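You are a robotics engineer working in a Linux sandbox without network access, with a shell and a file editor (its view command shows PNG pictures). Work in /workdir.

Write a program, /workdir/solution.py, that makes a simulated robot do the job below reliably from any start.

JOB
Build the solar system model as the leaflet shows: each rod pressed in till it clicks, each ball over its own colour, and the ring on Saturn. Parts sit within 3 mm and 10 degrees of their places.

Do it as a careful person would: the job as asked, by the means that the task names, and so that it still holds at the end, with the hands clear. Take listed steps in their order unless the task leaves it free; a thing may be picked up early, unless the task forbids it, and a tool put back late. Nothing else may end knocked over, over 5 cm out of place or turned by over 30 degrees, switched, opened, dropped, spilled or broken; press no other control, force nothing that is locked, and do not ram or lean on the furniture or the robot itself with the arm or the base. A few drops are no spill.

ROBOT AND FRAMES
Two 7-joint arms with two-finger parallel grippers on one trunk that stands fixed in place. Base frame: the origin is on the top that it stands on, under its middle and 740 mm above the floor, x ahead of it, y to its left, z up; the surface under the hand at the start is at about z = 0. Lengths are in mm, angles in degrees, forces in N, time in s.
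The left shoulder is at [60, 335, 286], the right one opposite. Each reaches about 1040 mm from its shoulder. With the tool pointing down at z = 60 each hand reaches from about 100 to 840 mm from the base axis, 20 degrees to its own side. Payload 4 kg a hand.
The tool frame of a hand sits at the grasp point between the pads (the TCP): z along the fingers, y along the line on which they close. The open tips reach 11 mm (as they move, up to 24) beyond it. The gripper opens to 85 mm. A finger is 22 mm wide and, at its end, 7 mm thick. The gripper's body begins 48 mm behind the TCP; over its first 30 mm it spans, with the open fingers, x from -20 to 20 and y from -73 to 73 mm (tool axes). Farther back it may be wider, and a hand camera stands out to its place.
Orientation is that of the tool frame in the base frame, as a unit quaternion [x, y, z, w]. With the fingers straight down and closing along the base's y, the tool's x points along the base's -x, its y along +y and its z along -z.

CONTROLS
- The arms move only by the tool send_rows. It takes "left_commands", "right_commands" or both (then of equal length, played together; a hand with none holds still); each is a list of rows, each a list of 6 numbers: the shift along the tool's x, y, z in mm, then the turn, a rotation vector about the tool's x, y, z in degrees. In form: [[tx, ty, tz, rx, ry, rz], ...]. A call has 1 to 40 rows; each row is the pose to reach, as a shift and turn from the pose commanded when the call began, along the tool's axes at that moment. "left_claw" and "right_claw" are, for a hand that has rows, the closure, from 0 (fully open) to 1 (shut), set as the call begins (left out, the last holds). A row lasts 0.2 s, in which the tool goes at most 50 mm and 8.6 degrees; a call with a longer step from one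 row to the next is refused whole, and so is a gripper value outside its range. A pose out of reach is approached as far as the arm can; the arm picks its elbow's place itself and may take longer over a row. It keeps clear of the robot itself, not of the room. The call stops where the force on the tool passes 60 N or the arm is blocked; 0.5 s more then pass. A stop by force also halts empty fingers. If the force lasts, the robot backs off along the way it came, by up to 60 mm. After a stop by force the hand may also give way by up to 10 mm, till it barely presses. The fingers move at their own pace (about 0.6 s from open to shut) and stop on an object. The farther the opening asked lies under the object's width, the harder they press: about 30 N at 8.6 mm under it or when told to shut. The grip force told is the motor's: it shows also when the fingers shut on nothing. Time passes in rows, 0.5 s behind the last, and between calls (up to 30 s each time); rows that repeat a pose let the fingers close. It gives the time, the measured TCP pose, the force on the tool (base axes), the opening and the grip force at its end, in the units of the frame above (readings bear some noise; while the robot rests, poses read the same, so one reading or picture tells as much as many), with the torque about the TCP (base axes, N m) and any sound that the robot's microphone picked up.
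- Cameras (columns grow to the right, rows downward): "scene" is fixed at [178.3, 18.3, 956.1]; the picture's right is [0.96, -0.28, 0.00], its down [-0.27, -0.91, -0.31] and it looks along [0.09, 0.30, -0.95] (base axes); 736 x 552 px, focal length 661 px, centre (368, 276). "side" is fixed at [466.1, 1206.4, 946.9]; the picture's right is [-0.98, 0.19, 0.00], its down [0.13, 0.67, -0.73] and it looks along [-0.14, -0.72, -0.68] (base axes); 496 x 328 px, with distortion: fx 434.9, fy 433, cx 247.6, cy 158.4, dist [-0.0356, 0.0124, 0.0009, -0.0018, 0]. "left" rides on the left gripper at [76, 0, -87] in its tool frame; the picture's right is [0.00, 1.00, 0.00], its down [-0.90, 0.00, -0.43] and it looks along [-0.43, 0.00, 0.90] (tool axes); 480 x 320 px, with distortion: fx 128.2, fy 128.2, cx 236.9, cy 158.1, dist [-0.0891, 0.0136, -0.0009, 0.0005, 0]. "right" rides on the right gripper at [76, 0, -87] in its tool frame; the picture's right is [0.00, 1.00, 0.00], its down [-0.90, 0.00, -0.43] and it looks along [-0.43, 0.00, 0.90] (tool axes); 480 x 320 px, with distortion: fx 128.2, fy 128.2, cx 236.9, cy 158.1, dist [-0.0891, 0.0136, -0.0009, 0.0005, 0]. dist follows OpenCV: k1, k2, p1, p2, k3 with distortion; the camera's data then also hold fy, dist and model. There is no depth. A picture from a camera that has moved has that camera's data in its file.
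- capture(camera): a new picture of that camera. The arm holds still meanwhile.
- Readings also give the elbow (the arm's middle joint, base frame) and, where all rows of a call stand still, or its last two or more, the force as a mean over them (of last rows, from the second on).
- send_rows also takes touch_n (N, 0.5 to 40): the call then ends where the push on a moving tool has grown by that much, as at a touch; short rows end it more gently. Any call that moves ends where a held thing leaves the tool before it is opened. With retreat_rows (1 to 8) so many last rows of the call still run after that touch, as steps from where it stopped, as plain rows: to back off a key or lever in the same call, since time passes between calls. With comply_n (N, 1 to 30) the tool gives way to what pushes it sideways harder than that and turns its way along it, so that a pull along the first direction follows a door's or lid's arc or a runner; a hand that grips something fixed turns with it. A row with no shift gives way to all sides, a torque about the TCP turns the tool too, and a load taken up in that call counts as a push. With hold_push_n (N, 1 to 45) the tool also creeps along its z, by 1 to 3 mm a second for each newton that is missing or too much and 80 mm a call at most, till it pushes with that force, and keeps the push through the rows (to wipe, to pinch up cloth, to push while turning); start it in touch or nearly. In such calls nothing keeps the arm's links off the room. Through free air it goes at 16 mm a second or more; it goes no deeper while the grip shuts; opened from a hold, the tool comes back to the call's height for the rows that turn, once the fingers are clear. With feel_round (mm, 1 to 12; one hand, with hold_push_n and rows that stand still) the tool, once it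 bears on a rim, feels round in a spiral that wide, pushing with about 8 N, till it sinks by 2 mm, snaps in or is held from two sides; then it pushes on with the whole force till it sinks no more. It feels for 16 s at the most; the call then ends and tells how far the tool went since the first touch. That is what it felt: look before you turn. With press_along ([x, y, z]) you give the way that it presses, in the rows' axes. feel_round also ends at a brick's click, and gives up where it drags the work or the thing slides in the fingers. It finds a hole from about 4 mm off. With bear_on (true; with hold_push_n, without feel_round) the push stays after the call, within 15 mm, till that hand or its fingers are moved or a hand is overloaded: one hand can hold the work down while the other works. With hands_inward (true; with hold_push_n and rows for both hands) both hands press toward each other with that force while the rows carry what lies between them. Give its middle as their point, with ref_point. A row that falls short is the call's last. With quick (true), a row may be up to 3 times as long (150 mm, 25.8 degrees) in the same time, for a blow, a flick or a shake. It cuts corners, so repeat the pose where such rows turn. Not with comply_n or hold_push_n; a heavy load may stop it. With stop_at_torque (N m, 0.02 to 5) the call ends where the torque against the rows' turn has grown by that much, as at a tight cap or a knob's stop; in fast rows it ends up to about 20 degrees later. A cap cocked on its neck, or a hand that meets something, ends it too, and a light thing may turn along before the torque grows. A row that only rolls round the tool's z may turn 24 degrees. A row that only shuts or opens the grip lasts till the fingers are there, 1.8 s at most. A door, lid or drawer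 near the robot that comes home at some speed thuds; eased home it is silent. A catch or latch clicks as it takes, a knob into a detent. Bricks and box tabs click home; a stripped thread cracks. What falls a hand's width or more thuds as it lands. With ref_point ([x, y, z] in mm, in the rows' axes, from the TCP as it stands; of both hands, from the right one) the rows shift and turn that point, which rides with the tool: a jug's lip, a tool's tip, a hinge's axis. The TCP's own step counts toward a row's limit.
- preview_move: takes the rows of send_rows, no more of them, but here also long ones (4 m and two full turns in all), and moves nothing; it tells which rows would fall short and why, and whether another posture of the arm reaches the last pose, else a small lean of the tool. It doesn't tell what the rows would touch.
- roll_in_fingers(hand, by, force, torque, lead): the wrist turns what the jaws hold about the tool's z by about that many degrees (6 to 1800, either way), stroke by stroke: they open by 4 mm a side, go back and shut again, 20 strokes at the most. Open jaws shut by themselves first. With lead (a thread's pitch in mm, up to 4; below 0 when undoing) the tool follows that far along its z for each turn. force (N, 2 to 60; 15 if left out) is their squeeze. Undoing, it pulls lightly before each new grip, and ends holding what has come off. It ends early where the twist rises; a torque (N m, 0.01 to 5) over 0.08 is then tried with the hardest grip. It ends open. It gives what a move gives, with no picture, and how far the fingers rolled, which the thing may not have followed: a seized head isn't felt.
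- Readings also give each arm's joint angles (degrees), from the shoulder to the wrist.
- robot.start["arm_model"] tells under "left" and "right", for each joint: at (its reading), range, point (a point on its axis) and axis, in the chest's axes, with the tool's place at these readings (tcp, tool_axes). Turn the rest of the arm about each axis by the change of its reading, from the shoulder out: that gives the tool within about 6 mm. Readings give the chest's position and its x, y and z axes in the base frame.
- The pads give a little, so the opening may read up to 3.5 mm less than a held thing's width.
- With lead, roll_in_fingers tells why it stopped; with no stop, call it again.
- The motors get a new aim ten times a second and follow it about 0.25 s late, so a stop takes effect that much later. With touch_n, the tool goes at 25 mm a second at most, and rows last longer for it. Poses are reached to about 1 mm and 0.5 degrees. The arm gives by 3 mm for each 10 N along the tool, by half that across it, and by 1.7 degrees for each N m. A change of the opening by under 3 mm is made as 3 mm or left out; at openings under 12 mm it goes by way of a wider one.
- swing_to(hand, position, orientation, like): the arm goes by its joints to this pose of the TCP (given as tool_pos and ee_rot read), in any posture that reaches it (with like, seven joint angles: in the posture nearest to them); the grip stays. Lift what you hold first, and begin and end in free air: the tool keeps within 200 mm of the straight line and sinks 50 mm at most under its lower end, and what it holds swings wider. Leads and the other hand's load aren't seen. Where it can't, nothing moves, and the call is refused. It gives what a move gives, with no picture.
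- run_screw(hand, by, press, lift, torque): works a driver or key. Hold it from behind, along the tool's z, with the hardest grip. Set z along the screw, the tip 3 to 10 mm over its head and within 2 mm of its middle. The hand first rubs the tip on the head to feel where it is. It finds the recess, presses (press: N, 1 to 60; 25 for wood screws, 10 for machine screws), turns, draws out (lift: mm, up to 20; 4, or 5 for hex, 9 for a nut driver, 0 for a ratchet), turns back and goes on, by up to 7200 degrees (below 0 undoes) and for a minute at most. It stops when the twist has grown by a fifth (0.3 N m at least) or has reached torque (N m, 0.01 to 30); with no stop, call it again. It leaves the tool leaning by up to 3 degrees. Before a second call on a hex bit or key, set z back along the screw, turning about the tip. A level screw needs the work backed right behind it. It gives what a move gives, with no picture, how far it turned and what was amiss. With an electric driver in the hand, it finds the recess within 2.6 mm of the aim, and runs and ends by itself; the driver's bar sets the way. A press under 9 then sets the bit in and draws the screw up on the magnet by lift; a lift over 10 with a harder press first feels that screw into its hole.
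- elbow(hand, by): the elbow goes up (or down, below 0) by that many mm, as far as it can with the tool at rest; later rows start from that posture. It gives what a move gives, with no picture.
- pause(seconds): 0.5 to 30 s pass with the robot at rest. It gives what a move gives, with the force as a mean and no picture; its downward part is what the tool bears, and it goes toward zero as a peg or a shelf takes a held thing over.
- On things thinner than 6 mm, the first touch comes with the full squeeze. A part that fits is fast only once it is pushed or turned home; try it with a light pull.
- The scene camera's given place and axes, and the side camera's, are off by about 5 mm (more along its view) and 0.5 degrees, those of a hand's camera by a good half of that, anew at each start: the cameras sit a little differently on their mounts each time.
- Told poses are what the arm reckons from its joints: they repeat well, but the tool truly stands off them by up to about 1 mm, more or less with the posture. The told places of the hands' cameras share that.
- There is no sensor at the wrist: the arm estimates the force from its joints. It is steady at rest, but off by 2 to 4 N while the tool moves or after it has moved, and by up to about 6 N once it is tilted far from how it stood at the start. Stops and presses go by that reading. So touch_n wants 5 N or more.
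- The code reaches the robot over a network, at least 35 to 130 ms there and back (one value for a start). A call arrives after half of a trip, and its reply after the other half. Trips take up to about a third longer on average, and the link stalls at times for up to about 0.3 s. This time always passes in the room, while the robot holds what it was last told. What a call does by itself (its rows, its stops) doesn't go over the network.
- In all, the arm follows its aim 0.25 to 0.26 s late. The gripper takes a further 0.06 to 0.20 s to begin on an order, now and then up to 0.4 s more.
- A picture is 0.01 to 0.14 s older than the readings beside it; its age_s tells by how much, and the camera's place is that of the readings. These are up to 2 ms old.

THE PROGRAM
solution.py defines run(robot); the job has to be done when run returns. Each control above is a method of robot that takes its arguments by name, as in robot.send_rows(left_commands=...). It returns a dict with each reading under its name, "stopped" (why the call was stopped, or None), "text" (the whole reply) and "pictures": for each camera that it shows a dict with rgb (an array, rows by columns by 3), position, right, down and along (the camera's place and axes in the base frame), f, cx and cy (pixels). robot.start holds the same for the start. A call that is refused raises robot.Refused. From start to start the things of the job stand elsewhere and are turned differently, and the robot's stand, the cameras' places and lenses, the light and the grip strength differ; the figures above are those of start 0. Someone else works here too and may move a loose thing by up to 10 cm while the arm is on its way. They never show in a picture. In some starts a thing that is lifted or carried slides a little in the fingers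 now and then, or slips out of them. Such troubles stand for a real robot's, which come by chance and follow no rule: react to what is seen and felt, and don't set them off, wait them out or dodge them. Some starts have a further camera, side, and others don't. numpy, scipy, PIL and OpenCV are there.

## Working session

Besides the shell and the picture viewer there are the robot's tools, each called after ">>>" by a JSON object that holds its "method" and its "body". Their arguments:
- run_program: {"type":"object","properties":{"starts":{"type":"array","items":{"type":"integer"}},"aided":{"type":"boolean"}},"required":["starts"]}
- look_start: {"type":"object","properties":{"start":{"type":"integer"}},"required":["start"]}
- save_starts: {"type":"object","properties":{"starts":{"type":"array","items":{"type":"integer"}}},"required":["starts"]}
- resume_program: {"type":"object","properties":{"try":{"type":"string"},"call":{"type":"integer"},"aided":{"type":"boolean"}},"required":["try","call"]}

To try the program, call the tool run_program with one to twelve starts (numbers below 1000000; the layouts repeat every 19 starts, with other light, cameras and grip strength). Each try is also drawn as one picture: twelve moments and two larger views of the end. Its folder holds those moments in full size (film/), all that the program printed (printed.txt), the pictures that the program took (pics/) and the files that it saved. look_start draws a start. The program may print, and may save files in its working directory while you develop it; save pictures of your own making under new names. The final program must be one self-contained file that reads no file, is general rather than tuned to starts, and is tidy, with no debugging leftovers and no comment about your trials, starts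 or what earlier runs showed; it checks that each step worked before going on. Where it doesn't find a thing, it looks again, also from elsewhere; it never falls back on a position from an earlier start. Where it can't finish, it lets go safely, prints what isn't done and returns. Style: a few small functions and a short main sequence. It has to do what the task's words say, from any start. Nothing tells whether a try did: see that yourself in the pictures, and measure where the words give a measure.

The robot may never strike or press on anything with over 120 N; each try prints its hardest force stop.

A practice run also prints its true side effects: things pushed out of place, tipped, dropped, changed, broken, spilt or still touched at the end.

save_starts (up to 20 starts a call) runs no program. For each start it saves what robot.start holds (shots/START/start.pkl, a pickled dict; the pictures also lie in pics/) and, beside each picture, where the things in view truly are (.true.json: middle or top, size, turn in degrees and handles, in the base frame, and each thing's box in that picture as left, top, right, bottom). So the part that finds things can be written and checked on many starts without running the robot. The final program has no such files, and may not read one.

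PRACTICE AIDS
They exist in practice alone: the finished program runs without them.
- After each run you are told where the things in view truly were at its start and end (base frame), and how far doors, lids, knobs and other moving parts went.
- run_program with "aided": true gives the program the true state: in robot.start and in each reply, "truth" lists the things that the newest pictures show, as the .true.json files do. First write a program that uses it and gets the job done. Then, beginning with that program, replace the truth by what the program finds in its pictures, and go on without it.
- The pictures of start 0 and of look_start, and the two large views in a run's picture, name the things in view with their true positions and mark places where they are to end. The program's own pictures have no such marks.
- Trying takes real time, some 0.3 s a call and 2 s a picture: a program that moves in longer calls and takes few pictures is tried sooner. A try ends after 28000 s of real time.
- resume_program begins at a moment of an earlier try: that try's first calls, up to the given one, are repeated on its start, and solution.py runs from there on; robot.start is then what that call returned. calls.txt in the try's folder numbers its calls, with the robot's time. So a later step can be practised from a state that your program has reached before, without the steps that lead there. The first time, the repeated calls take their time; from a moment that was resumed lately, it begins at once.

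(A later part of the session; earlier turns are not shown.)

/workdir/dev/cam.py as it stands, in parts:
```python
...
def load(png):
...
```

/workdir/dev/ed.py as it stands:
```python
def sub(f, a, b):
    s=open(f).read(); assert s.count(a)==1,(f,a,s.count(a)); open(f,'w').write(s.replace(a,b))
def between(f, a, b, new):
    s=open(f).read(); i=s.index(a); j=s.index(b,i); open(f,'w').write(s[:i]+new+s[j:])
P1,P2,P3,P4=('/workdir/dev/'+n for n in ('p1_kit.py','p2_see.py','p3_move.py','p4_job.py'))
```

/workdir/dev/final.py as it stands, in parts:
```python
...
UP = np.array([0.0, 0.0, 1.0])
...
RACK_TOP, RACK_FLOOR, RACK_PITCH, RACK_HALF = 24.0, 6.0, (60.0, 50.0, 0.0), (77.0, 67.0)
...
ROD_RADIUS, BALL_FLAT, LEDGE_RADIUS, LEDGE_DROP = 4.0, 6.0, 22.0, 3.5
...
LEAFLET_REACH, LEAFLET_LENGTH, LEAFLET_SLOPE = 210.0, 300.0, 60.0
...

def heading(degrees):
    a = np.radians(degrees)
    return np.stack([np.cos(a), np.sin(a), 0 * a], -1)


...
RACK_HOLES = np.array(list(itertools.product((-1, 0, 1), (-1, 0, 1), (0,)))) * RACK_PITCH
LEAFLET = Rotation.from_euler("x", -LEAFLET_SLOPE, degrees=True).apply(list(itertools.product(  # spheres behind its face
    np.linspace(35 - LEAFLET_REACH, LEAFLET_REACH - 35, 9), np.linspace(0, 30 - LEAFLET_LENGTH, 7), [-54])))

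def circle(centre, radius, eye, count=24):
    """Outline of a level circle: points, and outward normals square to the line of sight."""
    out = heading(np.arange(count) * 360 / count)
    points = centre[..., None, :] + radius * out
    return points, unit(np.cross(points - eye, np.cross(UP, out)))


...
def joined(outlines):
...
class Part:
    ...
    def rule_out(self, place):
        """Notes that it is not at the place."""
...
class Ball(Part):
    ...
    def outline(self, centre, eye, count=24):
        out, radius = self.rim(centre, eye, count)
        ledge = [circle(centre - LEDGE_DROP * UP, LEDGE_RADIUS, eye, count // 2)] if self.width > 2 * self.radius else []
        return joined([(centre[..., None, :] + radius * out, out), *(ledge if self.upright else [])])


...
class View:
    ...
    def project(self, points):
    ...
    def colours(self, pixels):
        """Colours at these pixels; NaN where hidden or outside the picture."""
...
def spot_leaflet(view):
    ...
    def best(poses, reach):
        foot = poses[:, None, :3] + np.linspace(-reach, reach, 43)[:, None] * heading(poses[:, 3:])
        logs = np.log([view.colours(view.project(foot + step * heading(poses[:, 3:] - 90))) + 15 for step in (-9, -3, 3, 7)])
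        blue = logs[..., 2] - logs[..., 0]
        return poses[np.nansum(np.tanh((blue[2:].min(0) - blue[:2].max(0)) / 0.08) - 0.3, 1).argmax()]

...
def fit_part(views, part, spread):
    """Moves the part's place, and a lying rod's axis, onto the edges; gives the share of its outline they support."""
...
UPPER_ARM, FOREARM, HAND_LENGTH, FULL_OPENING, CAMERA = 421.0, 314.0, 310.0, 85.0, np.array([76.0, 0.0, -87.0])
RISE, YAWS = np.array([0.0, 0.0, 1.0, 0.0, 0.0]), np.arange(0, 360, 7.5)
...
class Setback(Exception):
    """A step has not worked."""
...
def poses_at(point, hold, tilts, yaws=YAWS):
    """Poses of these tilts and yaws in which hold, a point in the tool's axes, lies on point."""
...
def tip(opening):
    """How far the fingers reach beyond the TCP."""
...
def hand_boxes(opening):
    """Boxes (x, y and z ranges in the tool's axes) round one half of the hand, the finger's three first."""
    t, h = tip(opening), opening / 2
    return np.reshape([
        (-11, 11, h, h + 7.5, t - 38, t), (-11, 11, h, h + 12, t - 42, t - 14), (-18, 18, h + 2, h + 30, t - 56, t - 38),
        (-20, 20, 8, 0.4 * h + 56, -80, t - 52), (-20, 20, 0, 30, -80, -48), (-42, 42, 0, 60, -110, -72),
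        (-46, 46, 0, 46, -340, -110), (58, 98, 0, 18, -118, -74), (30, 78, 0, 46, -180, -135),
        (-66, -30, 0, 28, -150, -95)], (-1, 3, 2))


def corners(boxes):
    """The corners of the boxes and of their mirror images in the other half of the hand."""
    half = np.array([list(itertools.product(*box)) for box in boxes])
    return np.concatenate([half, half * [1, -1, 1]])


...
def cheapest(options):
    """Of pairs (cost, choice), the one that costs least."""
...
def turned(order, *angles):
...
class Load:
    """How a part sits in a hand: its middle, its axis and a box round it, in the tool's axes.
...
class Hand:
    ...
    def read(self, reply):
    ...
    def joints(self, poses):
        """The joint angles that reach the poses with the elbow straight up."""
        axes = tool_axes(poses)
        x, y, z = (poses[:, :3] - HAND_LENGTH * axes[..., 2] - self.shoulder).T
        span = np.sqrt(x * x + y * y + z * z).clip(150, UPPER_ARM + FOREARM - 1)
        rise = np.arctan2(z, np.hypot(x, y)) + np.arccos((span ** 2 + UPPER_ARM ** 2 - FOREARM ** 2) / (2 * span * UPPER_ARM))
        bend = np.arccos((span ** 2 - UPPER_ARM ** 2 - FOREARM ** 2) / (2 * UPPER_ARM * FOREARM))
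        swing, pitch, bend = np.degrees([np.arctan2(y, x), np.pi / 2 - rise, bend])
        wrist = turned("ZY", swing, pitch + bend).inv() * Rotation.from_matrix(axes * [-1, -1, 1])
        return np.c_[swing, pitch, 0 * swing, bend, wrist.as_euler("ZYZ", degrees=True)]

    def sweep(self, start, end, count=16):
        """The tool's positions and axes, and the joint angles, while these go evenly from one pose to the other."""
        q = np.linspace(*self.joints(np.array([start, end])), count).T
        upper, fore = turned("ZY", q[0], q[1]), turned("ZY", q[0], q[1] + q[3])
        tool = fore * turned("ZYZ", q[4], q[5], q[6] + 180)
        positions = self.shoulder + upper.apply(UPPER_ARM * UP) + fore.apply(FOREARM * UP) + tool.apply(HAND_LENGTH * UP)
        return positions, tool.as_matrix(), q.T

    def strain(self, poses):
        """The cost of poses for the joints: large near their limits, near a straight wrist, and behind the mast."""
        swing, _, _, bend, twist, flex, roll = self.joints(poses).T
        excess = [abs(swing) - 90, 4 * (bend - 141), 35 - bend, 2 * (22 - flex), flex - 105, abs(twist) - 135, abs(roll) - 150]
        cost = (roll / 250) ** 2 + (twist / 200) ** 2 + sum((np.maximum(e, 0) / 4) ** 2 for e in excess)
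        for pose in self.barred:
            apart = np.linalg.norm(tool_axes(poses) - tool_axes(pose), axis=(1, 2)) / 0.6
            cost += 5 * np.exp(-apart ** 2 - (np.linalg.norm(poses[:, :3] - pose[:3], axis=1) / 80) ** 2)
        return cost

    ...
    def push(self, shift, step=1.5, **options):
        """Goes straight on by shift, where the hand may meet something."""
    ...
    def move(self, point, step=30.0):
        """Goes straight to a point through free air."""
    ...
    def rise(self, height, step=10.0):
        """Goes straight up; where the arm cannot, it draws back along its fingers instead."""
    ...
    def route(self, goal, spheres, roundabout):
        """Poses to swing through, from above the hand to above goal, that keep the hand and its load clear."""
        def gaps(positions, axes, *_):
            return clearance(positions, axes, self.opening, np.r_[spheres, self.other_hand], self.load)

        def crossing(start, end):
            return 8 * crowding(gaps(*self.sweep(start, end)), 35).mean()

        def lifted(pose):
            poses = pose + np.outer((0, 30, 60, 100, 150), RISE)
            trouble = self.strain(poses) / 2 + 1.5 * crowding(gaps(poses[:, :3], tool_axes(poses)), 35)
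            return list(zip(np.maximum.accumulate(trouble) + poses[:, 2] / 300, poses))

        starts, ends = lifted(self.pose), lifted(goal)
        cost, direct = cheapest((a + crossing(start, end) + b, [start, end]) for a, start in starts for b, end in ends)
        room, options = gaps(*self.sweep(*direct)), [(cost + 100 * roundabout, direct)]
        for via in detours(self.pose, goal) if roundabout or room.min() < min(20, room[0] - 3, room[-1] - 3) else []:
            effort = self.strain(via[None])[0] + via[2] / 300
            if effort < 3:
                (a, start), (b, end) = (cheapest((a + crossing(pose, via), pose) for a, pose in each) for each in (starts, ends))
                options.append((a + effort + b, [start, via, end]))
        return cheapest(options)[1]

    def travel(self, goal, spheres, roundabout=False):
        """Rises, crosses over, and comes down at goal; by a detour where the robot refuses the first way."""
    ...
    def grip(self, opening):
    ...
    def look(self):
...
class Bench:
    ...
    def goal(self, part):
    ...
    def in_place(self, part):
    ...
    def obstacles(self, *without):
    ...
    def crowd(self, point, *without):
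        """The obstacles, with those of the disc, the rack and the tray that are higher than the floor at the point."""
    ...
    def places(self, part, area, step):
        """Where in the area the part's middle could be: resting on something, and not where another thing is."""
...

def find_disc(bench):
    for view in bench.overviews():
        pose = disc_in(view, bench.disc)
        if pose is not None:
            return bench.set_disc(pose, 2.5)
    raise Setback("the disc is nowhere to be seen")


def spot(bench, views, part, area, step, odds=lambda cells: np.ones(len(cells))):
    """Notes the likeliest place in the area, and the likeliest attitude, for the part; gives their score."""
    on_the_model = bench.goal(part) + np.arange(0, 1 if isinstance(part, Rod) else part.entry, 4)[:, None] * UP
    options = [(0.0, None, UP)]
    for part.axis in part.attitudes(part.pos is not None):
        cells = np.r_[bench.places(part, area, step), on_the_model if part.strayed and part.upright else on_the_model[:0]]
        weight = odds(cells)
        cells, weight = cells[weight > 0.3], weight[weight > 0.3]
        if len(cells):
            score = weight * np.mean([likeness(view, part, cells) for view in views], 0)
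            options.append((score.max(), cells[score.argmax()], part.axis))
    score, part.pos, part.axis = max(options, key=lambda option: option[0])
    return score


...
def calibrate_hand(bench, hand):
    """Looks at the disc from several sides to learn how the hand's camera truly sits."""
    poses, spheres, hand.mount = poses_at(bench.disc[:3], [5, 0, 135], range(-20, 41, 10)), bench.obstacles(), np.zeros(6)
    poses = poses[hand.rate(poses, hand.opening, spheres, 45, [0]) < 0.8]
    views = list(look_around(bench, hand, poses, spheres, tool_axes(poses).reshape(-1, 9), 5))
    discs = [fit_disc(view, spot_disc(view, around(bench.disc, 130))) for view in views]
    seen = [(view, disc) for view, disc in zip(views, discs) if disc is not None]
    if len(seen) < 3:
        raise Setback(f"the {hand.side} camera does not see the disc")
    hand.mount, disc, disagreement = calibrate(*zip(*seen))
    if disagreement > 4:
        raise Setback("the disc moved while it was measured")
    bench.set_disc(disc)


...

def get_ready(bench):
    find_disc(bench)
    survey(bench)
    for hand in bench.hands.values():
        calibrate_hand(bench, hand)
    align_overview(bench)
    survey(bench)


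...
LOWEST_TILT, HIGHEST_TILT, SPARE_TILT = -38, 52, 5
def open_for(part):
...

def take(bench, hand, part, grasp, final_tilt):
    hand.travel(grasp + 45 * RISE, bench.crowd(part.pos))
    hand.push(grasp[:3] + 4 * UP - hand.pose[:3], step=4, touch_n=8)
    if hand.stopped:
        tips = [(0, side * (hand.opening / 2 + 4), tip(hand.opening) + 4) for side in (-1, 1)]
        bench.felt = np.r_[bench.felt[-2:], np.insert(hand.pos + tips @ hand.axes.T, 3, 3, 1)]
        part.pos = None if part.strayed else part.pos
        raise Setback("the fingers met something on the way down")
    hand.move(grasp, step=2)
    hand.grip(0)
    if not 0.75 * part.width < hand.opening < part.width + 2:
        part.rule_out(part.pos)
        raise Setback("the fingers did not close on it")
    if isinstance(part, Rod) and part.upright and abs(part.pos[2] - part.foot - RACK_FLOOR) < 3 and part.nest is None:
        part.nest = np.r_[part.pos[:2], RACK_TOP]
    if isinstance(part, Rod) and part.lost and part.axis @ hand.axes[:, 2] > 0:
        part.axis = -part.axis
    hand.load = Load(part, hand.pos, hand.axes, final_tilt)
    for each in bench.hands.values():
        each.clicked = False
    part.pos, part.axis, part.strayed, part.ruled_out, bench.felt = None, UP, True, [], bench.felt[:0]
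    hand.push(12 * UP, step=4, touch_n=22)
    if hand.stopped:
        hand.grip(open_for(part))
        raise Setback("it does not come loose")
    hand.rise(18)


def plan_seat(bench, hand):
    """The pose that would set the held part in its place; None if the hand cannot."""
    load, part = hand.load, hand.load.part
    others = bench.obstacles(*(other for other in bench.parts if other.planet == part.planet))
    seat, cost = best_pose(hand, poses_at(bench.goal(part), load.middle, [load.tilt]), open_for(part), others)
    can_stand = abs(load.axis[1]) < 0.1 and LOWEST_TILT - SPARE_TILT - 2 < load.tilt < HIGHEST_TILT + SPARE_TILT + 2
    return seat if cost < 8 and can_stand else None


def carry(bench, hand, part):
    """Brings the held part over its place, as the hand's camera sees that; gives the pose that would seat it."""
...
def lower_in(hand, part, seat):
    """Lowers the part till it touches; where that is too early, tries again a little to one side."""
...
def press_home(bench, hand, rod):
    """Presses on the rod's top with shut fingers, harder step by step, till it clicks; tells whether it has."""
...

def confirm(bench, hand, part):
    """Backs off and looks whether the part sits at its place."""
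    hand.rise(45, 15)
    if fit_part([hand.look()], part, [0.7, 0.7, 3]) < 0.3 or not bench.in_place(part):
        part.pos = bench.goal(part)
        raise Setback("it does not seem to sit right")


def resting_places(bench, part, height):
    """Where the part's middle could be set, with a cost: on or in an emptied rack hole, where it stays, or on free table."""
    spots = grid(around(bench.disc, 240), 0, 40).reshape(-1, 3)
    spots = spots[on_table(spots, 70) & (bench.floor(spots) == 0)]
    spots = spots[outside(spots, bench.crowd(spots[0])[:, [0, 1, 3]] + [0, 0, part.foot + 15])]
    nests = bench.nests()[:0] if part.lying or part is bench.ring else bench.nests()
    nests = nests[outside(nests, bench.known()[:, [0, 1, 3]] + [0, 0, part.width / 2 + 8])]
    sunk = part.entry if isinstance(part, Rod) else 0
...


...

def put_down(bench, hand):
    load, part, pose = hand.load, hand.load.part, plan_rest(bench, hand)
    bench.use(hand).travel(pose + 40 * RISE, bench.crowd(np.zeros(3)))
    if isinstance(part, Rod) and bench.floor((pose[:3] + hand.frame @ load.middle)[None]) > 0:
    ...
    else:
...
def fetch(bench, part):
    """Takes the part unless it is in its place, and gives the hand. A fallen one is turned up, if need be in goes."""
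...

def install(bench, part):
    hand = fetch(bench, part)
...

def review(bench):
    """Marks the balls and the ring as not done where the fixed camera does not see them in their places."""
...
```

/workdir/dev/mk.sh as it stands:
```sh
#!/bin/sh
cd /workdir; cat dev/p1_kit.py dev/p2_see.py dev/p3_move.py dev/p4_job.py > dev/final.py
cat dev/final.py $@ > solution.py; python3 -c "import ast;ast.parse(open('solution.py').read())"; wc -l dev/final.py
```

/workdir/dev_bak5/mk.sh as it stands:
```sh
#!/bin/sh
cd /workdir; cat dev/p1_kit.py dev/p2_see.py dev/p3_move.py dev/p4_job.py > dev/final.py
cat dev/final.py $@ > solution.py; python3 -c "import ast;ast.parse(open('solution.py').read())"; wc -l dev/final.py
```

```bash
cd /workdir && grep -h "   like" runs/031_*/trace.txt runs/025_*/trace.txt | awk '{k=$4; v=$NF; if(!(k in m)||v<m[k])m[k]=v} END{for(k in m) printf "%s %s; ",k,m[k]; print ""}'; cat > tmp/e.py <<'E'
exec(open('dev/ed.py').read())
between(P1,'LEAFLET = Rotation','\n\ndef circle(','''LEAFLET = Rotation.from_euler("x", -LEAFLET_SLOPE, degrees=True).apply(list(itertools.product(  # points behind it
    np.linspace(35 - LEAFLET_REACH, LEAFLET_REACH - 35, 9), np.linspace(0, 30 - LEAFLET_LENGTH, 7), [-54])))
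''')
sub(P1,'''        ledge = [circle(centre - LEDGE_DROP * UP, LEDGE_RADIUS, eye, count // 2)] if self.width > 2 * self.radius else []
        return joined([(centre[..., None, :] + radius * out, out), *(ledge if self.upright else [])])
''','''        outlines = [(centre[..., None, :] + radius * out, out)]
        if self.planet == "saturn" and self.upright:
            outlines.append(circle(centre - LEDGE_DROP * UP, LEDGE_RADIUS, eye, count // 2))
        return joined(outlines)
''')
sub(P1,'def heading(degrees):\n','def heading(degrees):\n    """The level direction at this angle from x."""\n')
sub(P2,'''        logs = np.log([view.colours(view.project(foot + step * heading(poses[:, 3:] - 90))) + 15 for step in (-9, -3, 3, 7)])
''','''        behind = heading(poses[:, 3:] - 90)
        logs = np.log([view.colours(view.project(foot + step * behind)) + 15 for step in (-9, -3, 3, 7)])
''')
between(P3,"        (-11, 11, h, h + 7.5","\n\ndef corners(",'''        (-11, 11, h, h + 7.5, t - 38, t), (-11, 11, h, h + 12, t - 42, t - 14),
        (-18, 18, h + 2, h + 30, t - 56, t - 38), (-20, 20, 8, 0.4 * h + 56, -80, t - 52), (-20, 20, 0, 30, -80, -48),
        (-42, 42, 0, 60, -110, -72), (-46, 46, 0, 46, -340, -110),
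        (58, 98, 0, 18, -118, -74), (30, 78, 0, 46, -180, -135), (-66, -30, 0, 28, -150, -95)], (-1, 3, 2))
''')
between(P3,"        rise = np.arctan2(z,","        wrist = turned(",'''        lift = np.arccos((span ** 2 + UPPER_ARM ** 2 - FOREARM ** 2) / (2 * span * UPPER_ARM))
        bend = np.arccos((span ** 2 - UPPER_ARM ** 2 - FOREARM ** 2) / (2 * UPPER_ARM * FOREARM))
        swing, pitch, bend = np.degrees([np.arctan2(y, x), np.arctan2(np.hypot(x, y), z) - lift, bend])
''')
sub(P3,'''        positions = self.shoulder + upper.apply(UPPER_ARM * UP) + fore.apply(FOREARM * UP) + tool.apply(HAND_LENGTH * UP)
        return positions, tool.as_matrix(), q.T
''','''        wrists = self.shoulder + upper.apply(UPPER_ARM * UP) + fore.apply(FOREARM * UP)
        return wrists + tool.apply(HAND_LENGTH * UP), tool.as_matrix(), q.T
''')
sub(P3,'''2 * (22 - flex), flex - 105, abs(twist) - 135, abs(roll) - 150]''','''2 * (22 - flex), flex - 105,
                  abs(twist) - 135, abs(roll) - 150]''')
sub(P3,'''                (a, start), (b, end) = (cheapest((a + crossing(pose, via), pose) for a, pose in each) for each in (starts, ends))
''','''                a, start = cheapest((a + crossing(pose, via), pose) for a, pose in starts)
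                b, end = cheapest((b + crossing(pose, via), pose) for b, pose in ends)
''')
sub(P4,'''        cells = np.r_[bench.places(part, area, step), on_the_model if part.strayed and part.upright else on_the_model[:0]]
''','''        cells = bench.places(part, area, step)
        if part.strayed and part.upright:
            cells = np.r_[cells, on_the_model]
''')
sub(P4,'''    poses, spheres, hand.mount = poses_at(bench.disc[:3], [5, 0, 135], range(-20, 41, 10)), bench.obstacles(), np.zeros(6)
''','''    hand.mount = np.zeros(6)
    poses, spheres = poses_at(bench.disc[:3], [5, 0, 135], range(-20, 41, 10)), bench.obstacles()
''')
sub(P4,'''"""Where the part's middle could be set, with a cost: on or in an emptied rack hole, where it stays, or on free table."""''',
 '''"""Places for the part's middle, with their costs: emptied rack holes, where it stays put, and the free table."""''')
sub(P4,"def find_disc(bench):\n",'def find_disc(bench):\n    """Notes where the disc is now."""\n')
sub(P4,"def get_ready(bench):\n",'def get_ready(bench):\n    """Finds the kit, brings the cameras into agreement, and finds it again with them."""\n')
sub(P4,"def put_down(bench, hand):\n",'def put_down(bench, hand):\n    """Sets the held part down gently, for a new grip."""\n')
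between(P4,"def take(bench","def plan_seat(",'''def close_on(bench, hand, part, grasp):
    """Comes down round the part, feeling for anything in the way, and shuts the fingers."""
    hand.travel(grasp + 45 * RISE, bench.crowd(part.pos))
    hand.push(grasp[:3] + 4 * UP - hand.pose[:3], step=4, touch_n=8)
    if hand.stopped:
        tips = [(0, side * (hand.opening / 2 + 4), tip(hand.opening) + 4) for side in (-1, 1)]
        bench.felt = np.r_[bench.felt[-2:], np.insert(hand.pos + tips @ hand.axes.T, 3, 3, 1)]
        part.pos = None if part.strayed else part.pos
        raise Setback("the fingers met something on the way down")
    hand.move(grasp, step=2)
    hand.grip(0)
    if not 0.75 * part.width < hand.opening < part.width + 2:
        part.rule_out(part.pos)
        raise Setback("the fingers did not close on it")


def take(bench, hand, part, grasp, final_tilt):
    """Grips the part, notes how it sits in the hand, and lifts it."""
    close_on(bench, hand, part, grasp)
    if isinstance(part, Rod):
        if part.nest is None and part.upright and abs(part.pos[2] - part.foot - RACK_FLOOR) < 3:
            part.nest = np.r_[part.pos[:2], RACK_TOP]
        if part.lost and part.axis @ hand.axes[:, 2] > 0:
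            part.axis = -part.axis
    hand.load = Load(part, hand.pos, hand.axes, final_tilt)
    for each in bench.hands.values():
        each.clicked = False
    part.pos, part.axis, part.strayed, part.ruled_out, bench.felt = None, UP, True, [], bench.felt[:0]
    hand.push(12 * UP, step=4, touch_n=22)
    if hand.stopped:
        hand.grip(open_for(part))
        raise Setback("it does not come loose")
    hand.rise(18)


''')
between(P4,"def confirm(","def resting_places(",'''def confirm(bench, hand, part, drop):
    """Backs off and looks whether the part, let go at drop above its place, sits there."""
    hand.rise(45, 15)
    if fit_part([hand.look()], part, [0.7, 0.7, np.clip(drop, 0.7, 3)]) < 0.3 or not bench.in_place(part):
        part.pos = bench.goal(part)
        raise Setback("it does not seem to sit right")


''')
between(P4,"def install(","def review(",'''def place(bench, hand, part):
    """Sets the held part in its place and lets go."""
    seat = carry(bench, hand, part)
    if not lower_in(hand, part, seat):
        if isinstance(part, Ball):  # it is to be set down turned, so that its hole shows
            part.lost, hand.load.resting_tilt = True, LOWEST_TILT if hand.load.tilt > 7 else HIGHEST_TILT
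        raise Setback("it does not go in")
    hand.grip(open_for(part))
    part.pos = bench.goal(part)
    if not isinstance(part, Rod):
        confirm(bench, hand, part, hand.pos[2] - seat[2])


def install(bench, part):
    """One step of the leaflet."""
    hand = fetch(bench, part)
    if hand.load:
        place(bench, hand, part)
    if isinstance(part, Rod) and not press_home(bench, hand, part) and part.lost:
        part.axis, part.lost = -UP, False
        raise Setback("it did not click, so it is tried the other way up")
    part.done = True


''')
E
python3 tmp/e.py && sh dev/mk.sh dev/log.py && awk 'length>120' dev/final.py | wc -l && python3 dev/t_dry.py 2 18 | cut -c1-160
```

```text
mercury 0.73; venus 0.78; ring 0.67; mars 0.79; uranus 0.83; sun 0.86; saturn 0.48; neptune 0.80; earth 0.69; jupiter 0.82; 
1379 dev/final.py
0
2 swings 124 vias 4 bend 140.6 31s nep:r40 ura:r30 mar:r35 ear:r18 ven:r30 mer:r30 sat:r25 jup:r30 sun:r35
   neptune ball r [ 49. 208.  98. 165.  40.]->[236. 247. 233.  30.  40.] loose 16@15 body 2@0 bounds 65
18 swings 123 vias 4 bend 140.2 31s nep:r35 ura:r30 mar:r40 ear:r18 ven:r35 mer:r30 sat:r30 jup:r30 sun:r35
   neptune ball r [ 48. 207.  69. 135.  35.]->[273. 241. 193.  22.  35.] loose 12@6 body 12@28 bounds 52
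```

```bash
cd /workdir && ls dev && wc -l solution.py dev/p*.py && cat dev/mk.sh && ls runs | tail -5
```

```text
base.py
cam.py
e1.py
e2.py
e3.py
e4.py
e5.py
e6.py
e7.py
e8.py
ed.py
final.py
lib.py
log.py
mk.sh
mont.py
p1_kit.py
p2_see.py
p3_move.py
p4_job.py
resume.py
t_dry.py
t_hand.py
t_scene.py
t_seat.py
t_turn.py
x_drop.py
x_hop.py
x_res.py
x_rods.py
x_slip.py
x_sw.py
x_t1.py
x_t2.py
x_t3.py
  1466 solution.py
   220 dev/p1_kit.py
   244 dev/p2_see.py
   265 dev/p3_move.py
   650 dev/p4_job.py
  2845 total
#!/bin/sh
cd /workdir; cat dev/p1_kit.py dev/p2_see.py dev/p3_move.py dev/p4_job.py > dev/final.py
cat dev/final.py $@ > solution.py; python3 -c "import ast;ast.parse(open('solution.py').read())"; wc -l dev/final.py
031_start104
031_start105
031_start106
031_start107
031_start108
```

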